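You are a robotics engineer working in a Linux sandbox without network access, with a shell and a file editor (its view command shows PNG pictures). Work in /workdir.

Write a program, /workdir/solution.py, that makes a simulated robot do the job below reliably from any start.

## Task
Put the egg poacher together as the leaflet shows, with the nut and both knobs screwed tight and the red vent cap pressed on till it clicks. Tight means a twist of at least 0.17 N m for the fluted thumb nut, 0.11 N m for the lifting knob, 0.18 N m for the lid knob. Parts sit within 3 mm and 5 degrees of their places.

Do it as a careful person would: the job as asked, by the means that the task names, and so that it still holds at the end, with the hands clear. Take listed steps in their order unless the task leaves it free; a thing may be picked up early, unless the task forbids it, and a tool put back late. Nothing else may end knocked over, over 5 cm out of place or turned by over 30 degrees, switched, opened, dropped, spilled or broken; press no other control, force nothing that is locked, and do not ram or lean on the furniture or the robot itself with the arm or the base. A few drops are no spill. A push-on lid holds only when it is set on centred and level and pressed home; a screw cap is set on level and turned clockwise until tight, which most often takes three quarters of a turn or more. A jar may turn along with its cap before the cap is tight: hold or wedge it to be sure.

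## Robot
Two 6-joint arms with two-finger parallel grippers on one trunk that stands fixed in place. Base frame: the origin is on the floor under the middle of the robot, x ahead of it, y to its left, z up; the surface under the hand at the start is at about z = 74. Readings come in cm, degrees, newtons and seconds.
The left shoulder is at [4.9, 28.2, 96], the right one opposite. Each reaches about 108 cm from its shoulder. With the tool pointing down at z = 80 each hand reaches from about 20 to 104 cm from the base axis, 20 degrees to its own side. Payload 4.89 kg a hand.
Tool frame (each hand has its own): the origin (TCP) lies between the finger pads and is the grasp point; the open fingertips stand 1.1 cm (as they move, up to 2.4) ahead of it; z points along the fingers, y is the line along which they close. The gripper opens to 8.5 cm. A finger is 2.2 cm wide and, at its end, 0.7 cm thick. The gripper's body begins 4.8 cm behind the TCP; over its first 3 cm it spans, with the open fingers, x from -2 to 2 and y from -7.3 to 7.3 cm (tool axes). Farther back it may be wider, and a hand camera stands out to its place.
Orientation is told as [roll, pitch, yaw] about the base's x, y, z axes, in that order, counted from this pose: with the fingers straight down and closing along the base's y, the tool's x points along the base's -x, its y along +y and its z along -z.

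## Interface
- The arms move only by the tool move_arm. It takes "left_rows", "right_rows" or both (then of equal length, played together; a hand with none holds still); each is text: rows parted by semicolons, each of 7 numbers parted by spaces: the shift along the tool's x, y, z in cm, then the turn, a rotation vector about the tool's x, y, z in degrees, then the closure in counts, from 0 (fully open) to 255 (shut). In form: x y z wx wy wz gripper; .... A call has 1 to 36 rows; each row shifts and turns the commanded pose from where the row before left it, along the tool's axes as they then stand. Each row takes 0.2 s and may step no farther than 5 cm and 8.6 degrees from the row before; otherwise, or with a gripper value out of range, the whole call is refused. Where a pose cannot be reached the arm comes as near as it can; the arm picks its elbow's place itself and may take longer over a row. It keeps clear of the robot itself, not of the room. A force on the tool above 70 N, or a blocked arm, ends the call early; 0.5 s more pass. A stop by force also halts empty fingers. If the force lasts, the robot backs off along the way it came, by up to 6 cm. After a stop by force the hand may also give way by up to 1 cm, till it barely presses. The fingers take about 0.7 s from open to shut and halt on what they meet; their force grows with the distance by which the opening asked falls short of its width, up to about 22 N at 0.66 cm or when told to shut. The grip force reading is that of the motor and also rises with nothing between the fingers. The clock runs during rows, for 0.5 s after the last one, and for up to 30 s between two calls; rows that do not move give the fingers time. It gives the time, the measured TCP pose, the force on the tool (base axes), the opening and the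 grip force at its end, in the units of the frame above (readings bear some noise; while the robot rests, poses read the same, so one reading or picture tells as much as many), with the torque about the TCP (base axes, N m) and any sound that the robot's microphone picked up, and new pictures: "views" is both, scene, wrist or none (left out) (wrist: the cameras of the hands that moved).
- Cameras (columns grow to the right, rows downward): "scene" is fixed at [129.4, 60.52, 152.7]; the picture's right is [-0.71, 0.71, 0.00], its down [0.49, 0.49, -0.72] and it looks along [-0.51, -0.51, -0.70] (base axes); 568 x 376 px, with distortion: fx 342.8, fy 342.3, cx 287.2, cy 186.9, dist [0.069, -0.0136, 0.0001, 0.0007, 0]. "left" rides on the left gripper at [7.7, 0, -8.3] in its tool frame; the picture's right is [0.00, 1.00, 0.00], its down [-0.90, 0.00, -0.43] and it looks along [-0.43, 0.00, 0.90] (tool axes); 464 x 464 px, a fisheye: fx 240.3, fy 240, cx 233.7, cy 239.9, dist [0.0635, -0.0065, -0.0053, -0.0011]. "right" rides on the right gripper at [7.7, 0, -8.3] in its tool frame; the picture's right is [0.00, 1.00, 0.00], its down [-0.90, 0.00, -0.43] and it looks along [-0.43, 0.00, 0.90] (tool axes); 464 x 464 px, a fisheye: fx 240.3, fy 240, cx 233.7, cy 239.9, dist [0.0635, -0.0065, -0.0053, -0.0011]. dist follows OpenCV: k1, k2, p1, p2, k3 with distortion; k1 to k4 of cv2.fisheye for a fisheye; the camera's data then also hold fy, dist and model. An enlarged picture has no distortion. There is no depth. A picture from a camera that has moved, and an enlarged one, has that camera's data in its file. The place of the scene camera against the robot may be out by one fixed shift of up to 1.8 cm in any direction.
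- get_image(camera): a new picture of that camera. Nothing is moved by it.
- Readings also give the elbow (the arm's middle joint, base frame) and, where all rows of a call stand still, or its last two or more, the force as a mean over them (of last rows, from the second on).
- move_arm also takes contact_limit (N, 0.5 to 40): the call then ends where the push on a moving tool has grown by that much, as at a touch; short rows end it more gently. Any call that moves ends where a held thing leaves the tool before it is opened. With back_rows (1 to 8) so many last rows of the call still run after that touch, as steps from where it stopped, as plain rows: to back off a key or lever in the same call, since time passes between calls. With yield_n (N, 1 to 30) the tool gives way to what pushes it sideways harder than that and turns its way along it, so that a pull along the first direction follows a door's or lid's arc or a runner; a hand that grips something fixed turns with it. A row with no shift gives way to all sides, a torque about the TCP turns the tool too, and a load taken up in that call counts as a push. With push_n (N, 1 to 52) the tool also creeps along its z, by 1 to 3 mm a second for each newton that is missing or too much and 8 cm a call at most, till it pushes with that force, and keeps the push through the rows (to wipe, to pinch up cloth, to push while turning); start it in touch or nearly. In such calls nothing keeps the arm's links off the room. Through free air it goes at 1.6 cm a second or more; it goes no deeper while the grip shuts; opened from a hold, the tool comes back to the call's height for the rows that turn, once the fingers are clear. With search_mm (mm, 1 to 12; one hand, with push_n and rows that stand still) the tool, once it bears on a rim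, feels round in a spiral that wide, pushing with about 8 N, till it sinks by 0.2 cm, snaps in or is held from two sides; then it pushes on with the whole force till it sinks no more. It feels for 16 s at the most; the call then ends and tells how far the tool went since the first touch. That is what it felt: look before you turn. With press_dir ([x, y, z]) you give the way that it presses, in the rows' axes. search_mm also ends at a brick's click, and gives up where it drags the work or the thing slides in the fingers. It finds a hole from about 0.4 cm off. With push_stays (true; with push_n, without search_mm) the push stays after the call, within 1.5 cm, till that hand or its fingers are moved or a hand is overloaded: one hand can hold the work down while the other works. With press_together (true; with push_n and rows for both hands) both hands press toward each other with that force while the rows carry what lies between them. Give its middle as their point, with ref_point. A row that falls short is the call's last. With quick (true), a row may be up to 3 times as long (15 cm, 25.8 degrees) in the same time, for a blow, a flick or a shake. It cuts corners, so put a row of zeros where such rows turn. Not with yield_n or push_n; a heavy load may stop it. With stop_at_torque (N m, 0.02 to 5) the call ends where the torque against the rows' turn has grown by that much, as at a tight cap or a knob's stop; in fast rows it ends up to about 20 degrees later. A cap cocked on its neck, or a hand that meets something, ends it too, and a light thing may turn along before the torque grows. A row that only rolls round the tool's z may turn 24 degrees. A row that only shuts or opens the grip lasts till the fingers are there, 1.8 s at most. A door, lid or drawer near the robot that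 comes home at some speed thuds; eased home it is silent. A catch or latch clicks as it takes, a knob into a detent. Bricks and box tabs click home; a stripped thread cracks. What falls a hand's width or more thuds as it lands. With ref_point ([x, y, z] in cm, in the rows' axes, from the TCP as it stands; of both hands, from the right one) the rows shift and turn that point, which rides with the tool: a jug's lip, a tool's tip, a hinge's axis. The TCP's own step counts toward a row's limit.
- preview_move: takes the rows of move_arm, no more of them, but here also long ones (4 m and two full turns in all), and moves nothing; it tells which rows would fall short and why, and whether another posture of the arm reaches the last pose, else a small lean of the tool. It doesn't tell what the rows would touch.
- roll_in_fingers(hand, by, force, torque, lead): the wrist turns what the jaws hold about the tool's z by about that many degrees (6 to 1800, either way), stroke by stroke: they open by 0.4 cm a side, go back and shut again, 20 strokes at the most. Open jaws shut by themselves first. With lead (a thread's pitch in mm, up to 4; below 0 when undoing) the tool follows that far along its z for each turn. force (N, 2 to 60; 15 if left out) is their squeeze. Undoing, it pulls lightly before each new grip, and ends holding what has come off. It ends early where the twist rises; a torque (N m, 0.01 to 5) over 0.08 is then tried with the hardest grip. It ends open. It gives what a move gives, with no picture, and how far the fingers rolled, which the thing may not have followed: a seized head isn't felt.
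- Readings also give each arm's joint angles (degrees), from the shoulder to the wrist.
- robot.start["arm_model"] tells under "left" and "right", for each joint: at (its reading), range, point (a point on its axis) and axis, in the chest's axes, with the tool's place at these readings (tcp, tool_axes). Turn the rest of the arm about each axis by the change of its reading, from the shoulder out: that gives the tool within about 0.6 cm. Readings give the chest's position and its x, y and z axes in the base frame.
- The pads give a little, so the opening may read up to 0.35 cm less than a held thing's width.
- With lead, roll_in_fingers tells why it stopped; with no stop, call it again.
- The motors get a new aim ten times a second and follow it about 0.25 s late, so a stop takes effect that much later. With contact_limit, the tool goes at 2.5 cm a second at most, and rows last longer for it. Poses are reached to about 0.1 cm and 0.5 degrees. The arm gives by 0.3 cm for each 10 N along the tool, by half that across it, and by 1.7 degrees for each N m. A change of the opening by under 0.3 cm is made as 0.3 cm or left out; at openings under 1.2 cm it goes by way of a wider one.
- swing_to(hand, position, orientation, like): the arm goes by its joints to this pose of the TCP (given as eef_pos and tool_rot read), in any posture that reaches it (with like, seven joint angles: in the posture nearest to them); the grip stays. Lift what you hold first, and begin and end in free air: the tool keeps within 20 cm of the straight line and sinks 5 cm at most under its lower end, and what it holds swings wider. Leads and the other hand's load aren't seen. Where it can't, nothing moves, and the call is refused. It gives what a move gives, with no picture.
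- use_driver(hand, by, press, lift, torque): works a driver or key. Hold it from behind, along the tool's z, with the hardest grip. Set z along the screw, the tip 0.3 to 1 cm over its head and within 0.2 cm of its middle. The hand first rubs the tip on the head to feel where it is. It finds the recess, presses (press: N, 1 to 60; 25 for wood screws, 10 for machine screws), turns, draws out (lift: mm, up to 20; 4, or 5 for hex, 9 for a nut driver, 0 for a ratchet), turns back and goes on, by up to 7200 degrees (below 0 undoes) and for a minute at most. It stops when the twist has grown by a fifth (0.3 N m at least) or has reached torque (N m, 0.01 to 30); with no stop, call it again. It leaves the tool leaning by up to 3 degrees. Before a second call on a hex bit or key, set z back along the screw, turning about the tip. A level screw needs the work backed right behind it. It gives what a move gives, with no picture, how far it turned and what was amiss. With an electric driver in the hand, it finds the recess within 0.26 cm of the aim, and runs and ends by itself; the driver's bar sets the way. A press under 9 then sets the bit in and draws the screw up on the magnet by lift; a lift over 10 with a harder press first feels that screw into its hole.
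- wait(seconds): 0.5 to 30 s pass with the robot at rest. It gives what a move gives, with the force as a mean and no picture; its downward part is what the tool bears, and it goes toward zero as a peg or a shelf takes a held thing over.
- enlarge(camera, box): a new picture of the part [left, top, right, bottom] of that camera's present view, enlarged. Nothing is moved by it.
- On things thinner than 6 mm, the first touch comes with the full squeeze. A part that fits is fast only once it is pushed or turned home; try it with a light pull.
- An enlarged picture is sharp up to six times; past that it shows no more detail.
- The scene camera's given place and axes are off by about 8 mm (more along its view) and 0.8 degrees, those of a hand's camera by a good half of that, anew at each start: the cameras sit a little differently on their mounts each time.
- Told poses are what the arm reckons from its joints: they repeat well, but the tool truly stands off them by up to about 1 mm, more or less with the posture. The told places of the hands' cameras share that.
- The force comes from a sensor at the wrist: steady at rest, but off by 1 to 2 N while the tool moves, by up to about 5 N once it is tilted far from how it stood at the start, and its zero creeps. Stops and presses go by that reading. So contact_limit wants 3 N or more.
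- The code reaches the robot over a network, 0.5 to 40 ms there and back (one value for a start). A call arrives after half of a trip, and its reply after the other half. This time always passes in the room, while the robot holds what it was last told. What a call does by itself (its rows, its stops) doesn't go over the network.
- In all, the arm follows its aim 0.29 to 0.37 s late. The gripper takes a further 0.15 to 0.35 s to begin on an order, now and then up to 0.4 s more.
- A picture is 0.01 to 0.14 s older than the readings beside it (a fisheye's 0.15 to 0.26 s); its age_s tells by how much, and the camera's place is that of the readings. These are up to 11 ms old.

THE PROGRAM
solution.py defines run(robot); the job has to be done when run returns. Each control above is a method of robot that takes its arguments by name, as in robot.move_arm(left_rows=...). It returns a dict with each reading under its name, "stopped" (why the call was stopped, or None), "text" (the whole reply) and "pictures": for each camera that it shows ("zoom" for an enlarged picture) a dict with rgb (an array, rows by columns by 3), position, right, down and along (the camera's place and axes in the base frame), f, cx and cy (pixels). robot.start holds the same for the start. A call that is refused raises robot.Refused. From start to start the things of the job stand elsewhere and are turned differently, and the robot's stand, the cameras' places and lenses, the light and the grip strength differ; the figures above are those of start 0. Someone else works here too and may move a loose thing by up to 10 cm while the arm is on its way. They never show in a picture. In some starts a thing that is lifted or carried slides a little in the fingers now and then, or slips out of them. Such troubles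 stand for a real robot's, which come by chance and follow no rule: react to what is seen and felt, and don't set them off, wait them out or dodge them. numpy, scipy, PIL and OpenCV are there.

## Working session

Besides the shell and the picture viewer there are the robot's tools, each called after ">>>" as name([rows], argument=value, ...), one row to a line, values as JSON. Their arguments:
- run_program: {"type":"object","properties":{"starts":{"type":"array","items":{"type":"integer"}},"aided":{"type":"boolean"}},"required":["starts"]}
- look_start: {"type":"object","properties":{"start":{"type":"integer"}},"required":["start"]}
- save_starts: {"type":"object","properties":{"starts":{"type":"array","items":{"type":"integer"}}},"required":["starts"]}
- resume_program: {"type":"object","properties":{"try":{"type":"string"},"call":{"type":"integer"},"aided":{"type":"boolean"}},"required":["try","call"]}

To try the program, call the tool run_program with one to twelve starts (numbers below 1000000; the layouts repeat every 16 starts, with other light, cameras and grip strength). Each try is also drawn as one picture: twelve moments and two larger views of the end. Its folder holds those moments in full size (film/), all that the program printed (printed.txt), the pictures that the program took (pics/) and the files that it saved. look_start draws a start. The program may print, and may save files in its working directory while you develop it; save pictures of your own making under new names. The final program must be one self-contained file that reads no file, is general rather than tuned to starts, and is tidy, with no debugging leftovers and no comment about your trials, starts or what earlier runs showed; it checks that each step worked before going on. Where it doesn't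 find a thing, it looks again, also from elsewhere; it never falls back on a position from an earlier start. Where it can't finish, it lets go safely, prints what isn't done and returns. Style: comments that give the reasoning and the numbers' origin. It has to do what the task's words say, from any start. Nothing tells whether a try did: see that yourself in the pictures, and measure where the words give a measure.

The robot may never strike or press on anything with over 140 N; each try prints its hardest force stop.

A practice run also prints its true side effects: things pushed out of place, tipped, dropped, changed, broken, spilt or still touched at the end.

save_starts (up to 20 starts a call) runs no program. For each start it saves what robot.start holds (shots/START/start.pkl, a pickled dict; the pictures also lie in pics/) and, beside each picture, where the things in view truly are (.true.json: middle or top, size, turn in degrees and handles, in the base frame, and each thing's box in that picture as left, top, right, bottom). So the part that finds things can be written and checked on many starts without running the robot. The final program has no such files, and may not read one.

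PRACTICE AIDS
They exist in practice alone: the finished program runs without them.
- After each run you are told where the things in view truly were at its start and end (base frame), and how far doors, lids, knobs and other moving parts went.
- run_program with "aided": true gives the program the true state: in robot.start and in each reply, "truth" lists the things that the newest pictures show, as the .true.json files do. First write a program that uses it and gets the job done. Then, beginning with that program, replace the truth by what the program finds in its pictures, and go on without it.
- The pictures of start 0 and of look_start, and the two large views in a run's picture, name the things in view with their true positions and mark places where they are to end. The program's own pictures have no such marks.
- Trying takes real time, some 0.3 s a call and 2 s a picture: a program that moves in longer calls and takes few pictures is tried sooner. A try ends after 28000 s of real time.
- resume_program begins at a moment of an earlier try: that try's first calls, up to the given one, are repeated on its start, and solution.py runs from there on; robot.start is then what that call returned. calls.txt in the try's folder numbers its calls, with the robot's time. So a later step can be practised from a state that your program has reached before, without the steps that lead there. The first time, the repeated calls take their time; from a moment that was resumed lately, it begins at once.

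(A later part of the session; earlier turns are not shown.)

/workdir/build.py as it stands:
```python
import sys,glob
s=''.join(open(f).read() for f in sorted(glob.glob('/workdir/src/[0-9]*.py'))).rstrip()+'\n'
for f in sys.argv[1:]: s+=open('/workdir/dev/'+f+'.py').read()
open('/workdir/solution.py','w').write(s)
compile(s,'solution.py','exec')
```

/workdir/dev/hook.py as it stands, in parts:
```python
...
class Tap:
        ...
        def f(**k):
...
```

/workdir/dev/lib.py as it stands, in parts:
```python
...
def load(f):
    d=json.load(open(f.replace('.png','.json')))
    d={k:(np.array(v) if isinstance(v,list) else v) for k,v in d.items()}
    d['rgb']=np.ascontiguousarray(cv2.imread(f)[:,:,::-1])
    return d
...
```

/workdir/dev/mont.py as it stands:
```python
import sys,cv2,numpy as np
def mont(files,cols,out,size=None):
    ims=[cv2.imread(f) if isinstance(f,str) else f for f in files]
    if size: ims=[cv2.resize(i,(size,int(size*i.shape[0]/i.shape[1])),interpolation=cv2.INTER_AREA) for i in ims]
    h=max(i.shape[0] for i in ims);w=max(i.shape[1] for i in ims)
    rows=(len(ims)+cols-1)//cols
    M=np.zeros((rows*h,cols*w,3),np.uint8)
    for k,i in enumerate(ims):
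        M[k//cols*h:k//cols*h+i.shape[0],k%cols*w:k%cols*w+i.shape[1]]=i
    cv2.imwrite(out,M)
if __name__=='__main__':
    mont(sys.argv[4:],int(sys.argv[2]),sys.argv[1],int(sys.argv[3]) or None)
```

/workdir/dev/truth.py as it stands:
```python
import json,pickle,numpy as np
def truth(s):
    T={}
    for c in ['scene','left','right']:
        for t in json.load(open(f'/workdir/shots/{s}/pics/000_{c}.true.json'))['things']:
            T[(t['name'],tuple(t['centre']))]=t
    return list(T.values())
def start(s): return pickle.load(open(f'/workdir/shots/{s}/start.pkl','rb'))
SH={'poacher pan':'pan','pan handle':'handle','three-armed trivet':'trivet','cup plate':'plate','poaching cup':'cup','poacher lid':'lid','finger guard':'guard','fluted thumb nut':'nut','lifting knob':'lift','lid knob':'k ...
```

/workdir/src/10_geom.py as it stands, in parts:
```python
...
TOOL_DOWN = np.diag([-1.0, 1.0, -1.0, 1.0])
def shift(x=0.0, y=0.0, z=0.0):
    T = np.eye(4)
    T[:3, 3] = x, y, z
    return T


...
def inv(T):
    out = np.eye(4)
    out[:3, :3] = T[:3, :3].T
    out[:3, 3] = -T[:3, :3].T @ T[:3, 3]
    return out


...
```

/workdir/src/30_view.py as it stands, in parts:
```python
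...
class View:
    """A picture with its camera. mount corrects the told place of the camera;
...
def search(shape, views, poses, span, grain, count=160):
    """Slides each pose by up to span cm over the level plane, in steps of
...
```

>>> run_program(starts=[30,28])

```text
start 30: the program ran to its end; ended at 693 s after 335 calls; force stops 0; side effects: none; picture: runs/017_start30/film.png
truly, at the start (base frame, cm): poacher pan middle [67.2, -4.6, 77.5], turned 91.0 degrees; pan handle middle [85.8, 1.5, 74.8], turned -77.0 degrees; three-armed trivet middle [37.7, 32.0, 76.9], turned 4.0 degrees; cup plate middle [43.9, -44.5, 74.9], turned -146.0 degrees; poaching cup middle [52.0, 6.1, 76.4], turned 169.0 degrees; poaching cup middle [52.3, 32.9, 76.4], turned -105.0 degrees; poaching cup middle [73.3, 17.3, 76.4], turned -88.0 degrees; poaching cup middle [81.1, 45.8, 76.4], turned -70.0 degrees; poacher lid middle [76.5, -38.7, 77.4], turned -168.0 degrees; finger guard middle [50.0, -6.5, 74.6], turned -161.0 degrees; fluted thumb nut middle [60.0, 40.8, 75.2], turned 67.0 degrees; lifting knob middle [61.1, 23.5, 75.2], turned 26.0 degrees; lid knob middle [65.3, -57.6, 75.5], turned -107.0 degrees; vent cap middle [56.0, 16.0, 74.8], turned -112.0 degrees; leaflet middle [34.3, -3.3, 87.3], turned 90.0 degrees
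truly, at the end (base frame, cm): poacher pan middle [67.1, -4.6, 77.5], turned 92.0 degrees; pan handle middle [66.7, 11.5, 79.4], turned 92.0 degrees; three-armed trivet middle [68.1, -5.6, 77.4], turned -24.0 degrees; cup plate middle [67.3, -7.4, 78.6], turned -84.0 degrees; poaching cup middle [63.4, -4.2, 77.8], turned 140.0 degrees; poaching cup middle [64.0, -11.5, 77.8], turned -128.0 degrees; poaching cup middle [70.6, -3.4, 77.8], turned 51.0 degrees; poaching cup middle [81.1, 45.8, 76.4], turned -70.0 degrees; poacher lid middle [76.5, -38.7, 77.4], turned -168.0 degrees; finger guard middle [50.0, -6.5, 74.6], turned -161.0 degrees; fluted thumb nut middle [66.8, 6.2, 81.4], turned -19.0 degrees; lifting knob middle [67.3, -7.4, 80.8], turned 115.0 degrees; lid knob middle [65.3, -57.6, 75.5], turned -107.0 degrees; vent cap middle [56.0, 16.0, 74.8], turned -112.0 degrees; churn paddle middle [50.0, 79.0, 75.5], turned 115.0 degrees
no way was found to bring the cup in
no way was found to bring the cup in
no way was found to bring the cup in
no way was found to bring the cup in
no way was found to bring the cup in
no way was found to bring the cup in
Not done: the cup could not be fitted

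start 28: the program ran to its end; ended at 357 s after 202 calls; force stops 0; side effects: none; picture: runs/017_start28/film.png
truly, at the start (base frame, cm): poacher pan middle [74.0, -2.2, 77.5], turned 90.0 degrees; pan handle middle [89.4, 17.2, 74.8], turned -167.0 degrees; three-armed trivet middle [53.1, 47.3, 76.9], turned -12.0 degrees; cup plate middle [55.9, -47.6, 74.9], turned 62.0 degrees; poaching cup middle [60.7, 9.5, 76.4], turned 150.0 degrees; poaching cup middle [51.9, 29.4, 76.4], turned 105.0 degrees; poaching cup middle [69.3, 33.4, 76.4], turned 171.0 degrees; poaching cup middle [79.0, 47.5, 76.4], turned 42.0 degrees; poacher lid middle [92.4, -28.6, 77.4], turned -173.0 degrees; finger guard middle [70.0, -24.5, 74.6], turned 109.0 degrees; fluted thumb nut middle [71.3, 15.6, 75.2], turned 142.0 degrees; lifting knob middle [89.2, 26.3, 75.2], turned -25.0 degrees; lid knob middle [83.8, -46.2, 75.5], turned -49.0 degrees; vent cap middle [94.8, -9.3, 74.8], turned 104.0 degrees; leaflet middle [44.1, -1.0, 87.3], turned 90.0 degrees
truly, at the end (base frame, cm): poacher pan middle [74.0, -2.2, 77.5], turned 90.0 degrees; pan handle middle [89.3, 17.3, 74.8], turned -165.0 degrees; three-armed trivet middle [53.1, 47.3, 76.9], turned -12.0 degrees; cup plate middle [55.9, -47.6, 74.9], turned 62.0 degrees; poaching cup middle [60.7, 9.5, 76.4], turned 150.0 degrees; poaching cup middle [51.9, 29.4, 76.4], turned 105.0 degrees; poaching cup middle [69.3, 33.4, 76.4], turned 171.0 degrees; poaching cup middle [79.0, 47.5, 76.4], turned 42.0 degrees; poacher lid middle [92.4, -28.6, 77.4], turned -173.0 degrees; finger guard middle [70.0, -24.5, 74.6], turned 109.0 degrees; fluted thumb nut middle [71.3, 15.6, 75.2], turned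 142.0 degrees; lifting knob middle [89.2, 26.3, 75.2], turned -25.0 degrees; lid knob middle [83.8, -46.2, 75.5], turned -49.0 degrees; vent cap middle [94.8, -9.3, 74.8], turned 104.0 degrees
the pan is not where it was
the pan is not where it was
the pan is not where it was
the pan is not where it was
the pan is not where it was
the pan is not where it was
Not done: the handle could not be fitted
```

```bash
cd /workdir; grep -v "^  #" runs/017_start30/log.txt | grep -v "^scan" | cut -c1-150 | head -84; echo; grep -v "^  #" runs/017_start28/log.txt | grep -v "^scan" | cut -c1-150 | sed -n 2,16p
```

```text
SURVEY table 73.98 leaflet(44.00 -3.60 73.98 y-0.0 t0.0); cup(52.28 32.80 73.99 y-104.6 t0.0); plate(43.89 -44.56 73.98 y34.0 t0.0); vent cap(56.02 16
STEP 0 handle call 75 t 105.0
TAKE handle (84.06 9.11 73.97 y-76.6 t0.0) left lean 12 width 2.5 fits True
see take handle (84.03 8.99 73.96 y-76.7 t0.0) moved [0.11 -0.05 -0.01 0.00 0.00 -0.05] share 0.95
see take handle (84.09 9.00 73.96 y-76.9 t0.0) moved [0.01 0.06 0.00 0.00 -0.00 -0.19] share 0.82
hold vs grip [0.05 -0.04 0.01 -0.17 0.10 -0.34] bias [0.04 -0.02 0.03 -0.94 -1.75 -0.30] (15s)
see see_hold handle (67.11 3.58 83.28 y91.1 t2.3) moved [-0.16 -0.06 0.20 0.76 3.86 0.43] share 0.74
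hold vs grip [0.03 0.01 -0.19 0.67 -3.77 -0.12] (1s)
see insert pan (67.34 -7.38 73.97 y91.9 t0.0) moved [-0.02 -0.08 -0.01 0.00 0.00 0.73] share 0.84
LOWERED handle left -0.05 push 2.1 (9s)
see inspect pan (67.36 -7.40 73.97 y92.6 t0.0) moved [-0.03 -0.02 -0.01 0.00 0.00 0.73] share 0.72
see inspect handle (67.18 3.58 78.57 y93.1 t0.0) moved [-0.12 -0.32 0.00 0.00 0.00 0.53] share 0.75
STEP 1 nut call 94 t 157.2
TAKE nut (59.85 40.68 73.98 y24.3 t0.0) left lean 0 width 2.45 fits True
see take nut (60.00 40.76 73.98 y23.2 t0.0) moved [0.17 0.01 -0.00 0.00 0.00 -1.11] share 0.79
see take nut (60.03 40.75 73.97 y21.9 t0.0) moved [0.02 -0.02 -0.00 0.00 0.00 -1.30] share 0.92
hold vs grip [0.03 0.02 -0.03 -0.00 -0.00 -1.28] bias [0.04 -0.03 -0.05 -0.54 -0.27 -0.03] (10s)
see see_hold nut (66.86 6.15 83.45 y2.6 t1.8) moved [0.08 -0.03 -0.03 -0.79 -1.08 -0.10] share 0.88
hold vs grip [0.05 0.01 -0.03 -0.03 -0.19 -0.95] (1s)
see insert pan (67.29 -7.36 73.96 y92.4 t0.0) moved [0.04 0.06 -0.01 -0.00 -0.00 -0.20] share 0.70
LOWERED nut left 0.80 push 1.6 (4s)
SCREW
TIGHTEN zero 0.0
TIGHT True (12s)
see inspect pan (67.29 -7.37 73.95 y92.7 t0.0) moved [-0.00 0.00 -0.01 0.00 0.00 0.30] share 0.79
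see inspect nut (66.82 6.21 80.15 y70.6 t0.0) moved [-0.02 -0.17 -0.00 -0.00 -0.00 -22.13] share 0.75
STEP 2 trivet call 162 t 307.9
TAKE trivet (37.87 29.88 73.98 y4.4 t0.0) left lean 0 width 1.8 fits True
see take trivet (37.94 30.00 73.96 y4.4 t0.0) moved [0.08 0.12 -0.02 -0.00 0.00 0.03] share 0.94
see take trivet (37.96 29.97 73.95 y4.5 t0.0) moved [0.02 -0.03 -0.01 -0.00 -0.00 0.11] share 0.94
hold vs grip [-0.07 0.05 -0.05 0.10 -0.00 0.09] bias [0.03 0.01 -0.05 0.08 0.16 0.02] (11s)
see see_hold trivet (67.23 -7.29 82.63 y-28.1 t3.5) moved [-0.10 0.11 -0.12 0.73 3.28 -0.83] share 0.80
hold vs grip [0.05 -0.01 -0.17 0.82 -3.29 -0.74] (1s)
see insert pan (67.22 -7.42 73.96 y92.8 t0.0) moved [-0.05 0.07 0.01 0.00 0.00 0.06] share 0.83
LOWERED trivet left -0.04 push 0.8 (11s)
see inspect pan (67.21 -7.37 73.95 y92.3 t0.0) moved [0.04 0.01 -0.01 -0.00 0.00 -0.44] share 0.85
see inspect trivet (67.24 -7.56 74.35 y93.6 t0.0) moved [-0.19 -0.02 0.00 0.00 -0.00 1.24] share 0.90
STEP 3 plate call 180 t 344.1
TAKE plate (43.89 -44.56 73.98 y34.0 t0.0) right lean 0 width 2.05 fits True
see take plate (43.94 -44.52 73.98 y33.9 t0.0) moved [0.06 0.01 -0.00 -0.00 0.00 -0.07] share 0.97
see take plate (44.00 -44.44 73.97 y33.9 t0.0) moved [0.10 0.03 -0.01 -0.00 0.00 -0.04] share 0.98
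hold vs grip [-0.11 -0.04 0.05 -0.11 -0.10 0.09] bias [0.00 0.01 0.01 -0.39 -0.03 0.05] (15s)
see see_hold plate (67.11 -7.50 83.18 y92.4 t0.6) moved [-0.10 0.00 -0.01 0.06 -0.22 0.15] share 0.92
hold vs grip [-0.17 0.04 0.05 -0.02 0.26 0.30] (1s)
see insert trivet (67.21 -7.44 74.36 y93.3 t0.0) moved [-0.06 0.01 0.01 0.00 -0.00 0.95] share 0.92
LOWERED plate left 0.10 push 2.2 (14s)
see inspect pan (67.19 -7.32 74.00 y94.4 t0.0) moved [0.05 0.02 0.05 -0.00 -0.00 2.03] share 0.86
see inspect plate (67.28 -7.42 77.65 y93.2 t0.0) moved [-0.04 -0.09 0.00 0.00 -0.00 -2.12] share 0.91
STEP 4 lifting knob call 199 t 385.1
TAKE lifting knob (61.03 23.40 73.98 y-3.8 t0.0) left lean 0 width 2.5 fits True
see take lifting knob (61.08 23.43 73.98 y-3.7 t0.0) moved [0.05 0.03 -0.00 -0.00 0.00 0.06] share 0.93
see take lifting knob (61.13 23.47 73.96 y-3.1 t0.0) moved [0.04 0.04 -0.01 0.00 0.00 0.64] share 0.96
hold vs grip [-0.02 -0.03 -0.10 0.00 -0.10 0.63] bias [-0.00 -0.01 -0.01 0.03 0.26 -0.23] (13s)
see see_hold lifting knob (67.05 -7.64 83.46 y33.6 t5.0) moved [-0.11 -0.11 0.06 -2.48 4.27 -1.41] share 0.80
hold vs grip [0.02 -0.16 -0.04 -4.94 -0.08 -0.76] (1s)
see insert plate (67.31 -7.52 77.63 y93.4 t0.0) moved [-0.14 -0.12 -0.02 0.00 -0.00 -1.95] share 0.88
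LOWERED lifting knob left 0.69 push 1.3 (5s)
SCREW
TIGHTEN zero -0.01
TIGHT True (5s)
see inspect pan (67.05 -7.55 73.97 y97.9 t0.0) moved [-0.21 0.15 -0.02 0.00 -0.00 3.52] share 0.50
see inspect lifting knob (67.39 -7.47 79.48 y86.3 t0.0) moved [0.23 -0.23 0.02 -0.00 0.00 -10.54] share 0.93
STEP 5 cup call 267 t 541.8
TAKE cup (52.09 5.99 73.98 y169.7 t0.0) left lean 0 width 1.8 fits True
see take cup (52.04 6.06 73.99 y169.5 t0.0) moved [0.07 -0.06 0.01 -0.00 -0.00 -0.16] share 0.96
see take cup (52.06 6.07 73.99 y169.4 t0.0) moved [-0.02 -0.01 -0.01 0.00 0.00 -0.14] share 0.99
hold vs grip [0.06 0.04 -0.05 -0.10 0.00 -0.20] bias [-0.07 0.03 -0.08 0.06 0.15 -0.59] (11s)
see see_hold cup (63.07 -4.56 83.30 y141.6 t1.9) moved [0.06 -0.01 0.10 1.11 1.01 0.19] share 0.70
hold vs grip [0.06 -0.02 0.05 -0.20 -2.34 -0.05] (1s)
see insert plate (67.37 -7.51 77.61 y97.2 t0.0) moved [0.20 -0.21 -0.00 -0.00 0.00 0.28] share 0.83
LOWERED cup left 0.27 push 0.8 (11s)
see see_hold cup (63.27 -4.65 82.97 y142.5 t2.2) moved [0.01 0.16 -0.21 2.04 0.52 0.93] share 0.54
hold vs grip [0.00 -0.02 -0.19 -2.23 -1.85 0.92] (1s)
see insert plate (67.37 -7.52 77.63 y97.2 t0.0) moved [-0.01 0.01 0.02 0.00 0.00 0.00] share 0.82
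LOWERED cup left 0.05 push 0.5 (14s)
see inspect pan (67.25 -7.38 73.96 y101.4 t0.0) moved [0.14 -0.23 -0.01 -0.00 0.00 3.53] share 0.76
see inspect cup (63.46 -4.33 75.34 y141.0 t0.0) moved [-0.11 -0.16 0.03 -0.00 0.00 -4.66] share 0.96
STEP 6 cup call 291 t 589.3
TAKE cup (52.28 32.80 73.99 y-104.6 t0.0) right lean 0 width 1.8 fits True
see take cup (52.30 32.93 74.08 y-104.8 t0.0) moved [-0.13 -0.01 0.09 0.00 0.01 -0.16] share 0.97
see take cup (52.48 32.48 74.08 y-107.8 t0.0) moved [0.39 0.29 -0.00 -0.00 0.00 -3.05] share 0.28
hold vs grip [0.01 0.02 0.07 0.20 -0.09 0.23] bias [-0.03 -0.19 -0.12 -2.54 -0.19 0.64] (17s)
see see_hold cup (64.97 -11.63 83.23 y-124.3 t2.5) moved [-0.09 0.44 0.17 4.68 1.59 -0.69] share 0.59
hold vs grip [-0.05 -0.03 0.14 -4.46 1.53 -0.52] (1s)

STEP 0 handle call 72 t 102.5
TAKE handle (96.97 19.16 73.96 y-166.3 t0.0) left lean 0 width 2.5 fits True
see take handle (97.06 19.09 73.96 y-166.1 t0.0) moved [-0.06 0.09 -0.01 -0.00 0.00 0.14] share 0.95
see take handle (97.09 18.96 73.95 y-166.5 t0.0) moved [-0.00 0.13 -0.01 -0.00 0.00 -0.35] share 0.90
hold vs grip [-0.02 0.09 0.02 0.00 0.00 -0.39] bias [0.04 0.02 0.10 0.19 1.05 -0.05] (15s)
see see_hold handle (73.99 6.19 82.94 y89.9 t0.7) moved [-0.09 -0.03 -0.25 -0.22 -1.75 -0.06] share 0.95
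hold vs grip [0.16 0.06 -0.04 0.23 -1.75 -0.45] (1s)
see insert pan (72.88 -5.21 73.97 y89.9 t0.0) moved [-0.28 1.09 0.00 0.00 0.00 0.00] share 0.00
TROUBLE in insert : the pan is not where it was
PUT handle (97.06 19.09 73.96 y-166.1 t0.0)
see see_hold handle (96.83 19.02 78.93 y-166.1 t1.0) moved [0.08 0.01 -0.13 0.28 -0.05 0.10] share 0.91
hold vs grip [0.01 0.08 -0.14 0.22 -0.87 -0.41] (1s)
LOWERED handle left -0.15 push 1.8 (6s)
see put_down handle (97.02 19.13 73.96 y-165.8 t0.0) moved [0.01 -0.04 -0.01 -0.00 0.00 0.34] share 0.93
FIND pan
```

```bash
cd /workdir && ls runs/017_start30 | grep -E "ov_(0[89]|2[6-9]|30)" | tr '\n' ' '; python3 dev/mont.py pics/m.png 5 360 $(ls runs/017_start28/ov_*insert* | head -2) $(ls runs/017_start28/ov_*see_hold* | head -1) $(ls runs/017_start30/ov_*see_hold* | sed -n '1p;3p;5p;6p;8p') $(ls runs/017_start30/ov_*take* | sed -n '14p;12p')
```

```text
ov_081_take0.jpg ov_085_see_hold0.jpg ov_087_insert0.jpg ov_087_insert1.jpg ov_093_inspect0.jpg ov_094_inspect0.jpg ov_096_take0.jpg ov_266_inspect0.jpg ov_267_inspect0.jpg ov_269_take0.jpg ov_273_take0.jpg ov_276_see_hold0.jpg ov_278_insert0.jpg ov_278_insert1.jpg ov_282_see_hold0.jpg ov_284_insert0.jpg ov_284_insert1.jpg ov_290_inspect0.jpg ov_291_inspect0.jpg ov_294_take0.jpg ov_298_take0.jpg ov_301_see_hold0.jpg ov_303_insert0.jpg ov_303_insert1.jpg ov_307_see_hold0.jpg ov_309_insert0.jpg ov_309_insert1.jpg 
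```

View /workdir/pics/m.png

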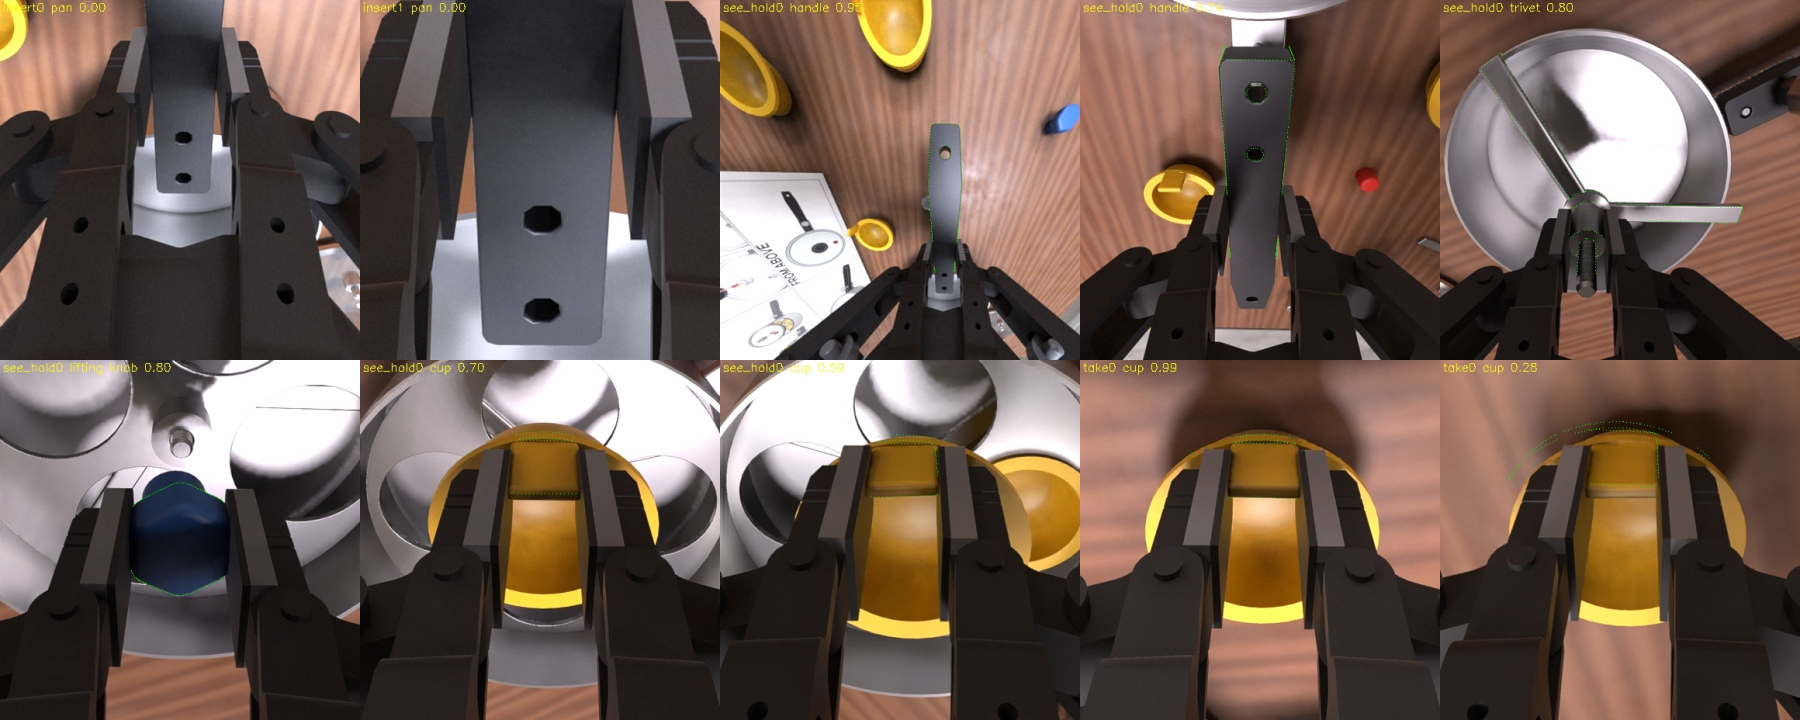

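```bash
cd /workdir && cat > dev/ih.py <<'E'
from tp import *
import re
def pics(run):
    "call number -> (view, tool pose)"
    out={};files=sorted(glob.glob(f'/workdir/runs/{run}/pics/*_zoom.png'),key=lambda f:int(f.split('/')[-1].split('_')[0]));k=0;last={}
    for l in open(f'/workdir/runs/{run}/log.txt'):
        m=re.search(r' ([lr]) p\[(.*?)\] r\[(.*?)\].* op([\d.]+)',l)
        if m:
            T=shift(*map(float,m[2].split()));T[:3,:3]=Rotation.from_euler('xyz',list(map(float,m[3].split())),degrees=True).as_matrix()@TOOL_DOWN[:3,:3];last[m[1]]=(T,float(m[4]))
        m=re.match(r"  #(\d+) \S+ enlarge \{'camera': '(.)",l)
        if m: out[int(m[1])]=(files[k],m[2],*last[m[2]]);k+=1
    return out
if __name__=='__main__':
    run=sys.argv[1];P=pics(run);ims=[]
    tk=sorted(int(f.split('_')[-2]) for f in glob.glob(f'/workdir/runs/{run}/ov_*_take0.jpg'));sh=sorted(int(f.split('_')[-3]) for f in glob.glob(f'/workdir/runs/{run}/ov_*_see_hold0.jpg'))
    for n in [sh[int(i)] for i in sys.argv[2:]]:
        m=max(t for t in tk if t<n);A,B=View(load(P[m][0])),View(load(P[n][0]))
        Km=lambda v:np.array([[v.lens['f'],0,v.lens['cx']],[0,v.lens['f'],v.lens['cy']],[0,0,1]])
        Ra,Rb=(inv(P[i][2])@v.pose for i,v in((m,A),(n,B)))
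        H=Km(A)@Ra[:3,:3].T@Rb[:3,:3]@np.linalg.inv(Km(B));b=cv2.warpPerspective(B.rgb,H,A.rgb.shape[1::-1])
        e=lambda im:cv2.Canny(cv2.GaussianBlur(im,(0,0),1),15,40)
        ims.append(np.dstack([e(b),e(b),e(A.rgb)]))
    mont(ims,4,'/workdir/pics/m.png')
E
python3 dev/ih.py 017_start30 0 2 5 7
```

```text
(no output)
```

View /workdir/pics/m.png

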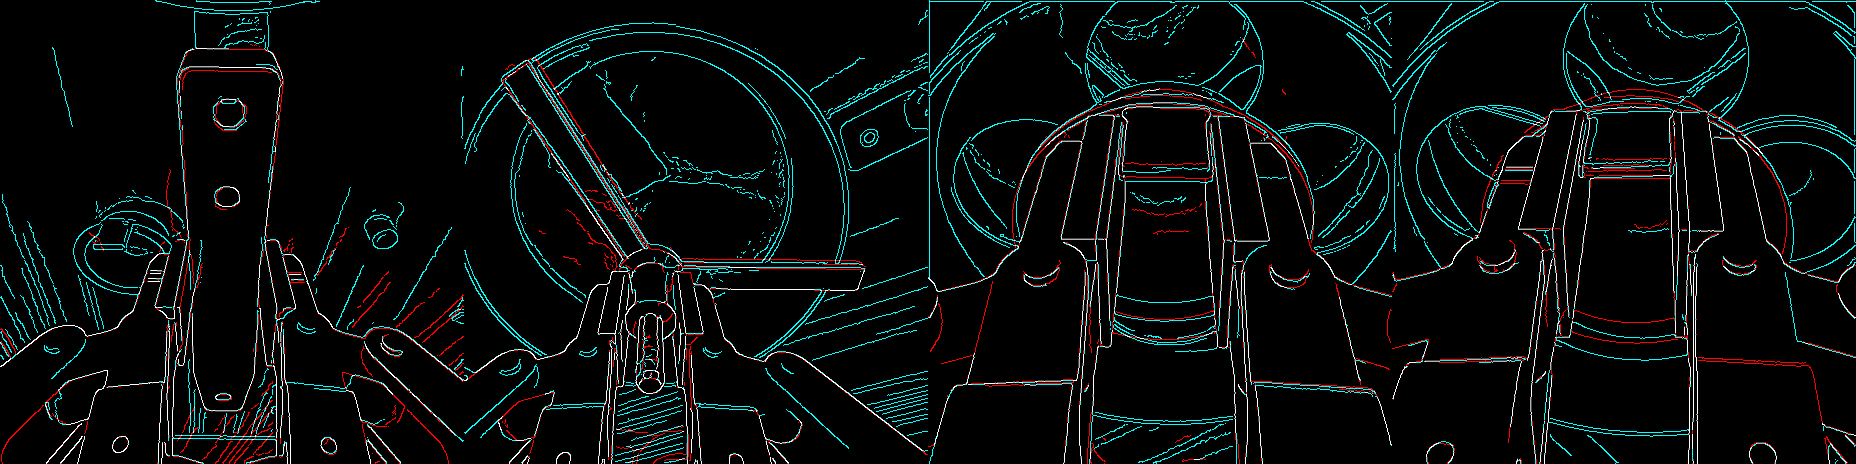

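```bash
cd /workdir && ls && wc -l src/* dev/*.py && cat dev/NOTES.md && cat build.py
```

```text
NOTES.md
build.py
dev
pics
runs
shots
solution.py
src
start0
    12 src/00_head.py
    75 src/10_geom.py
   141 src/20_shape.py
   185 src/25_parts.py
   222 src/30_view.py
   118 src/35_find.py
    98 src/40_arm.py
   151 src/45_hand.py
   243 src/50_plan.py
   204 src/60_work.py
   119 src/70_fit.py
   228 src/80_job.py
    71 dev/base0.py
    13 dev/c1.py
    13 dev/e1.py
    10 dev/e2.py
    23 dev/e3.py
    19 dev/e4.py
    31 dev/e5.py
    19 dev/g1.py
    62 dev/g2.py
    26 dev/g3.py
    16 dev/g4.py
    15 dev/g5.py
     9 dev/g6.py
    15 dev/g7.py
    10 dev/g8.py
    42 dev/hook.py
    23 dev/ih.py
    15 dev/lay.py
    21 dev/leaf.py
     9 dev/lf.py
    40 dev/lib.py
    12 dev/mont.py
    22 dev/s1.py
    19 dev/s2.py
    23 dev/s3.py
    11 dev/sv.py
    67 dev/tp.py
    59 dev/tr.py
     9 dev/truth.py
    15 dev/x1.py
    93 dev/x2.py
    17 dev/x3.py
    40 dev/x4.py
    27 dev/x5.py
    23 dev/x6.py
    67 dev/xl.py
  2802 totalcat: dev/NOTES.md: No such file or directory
```

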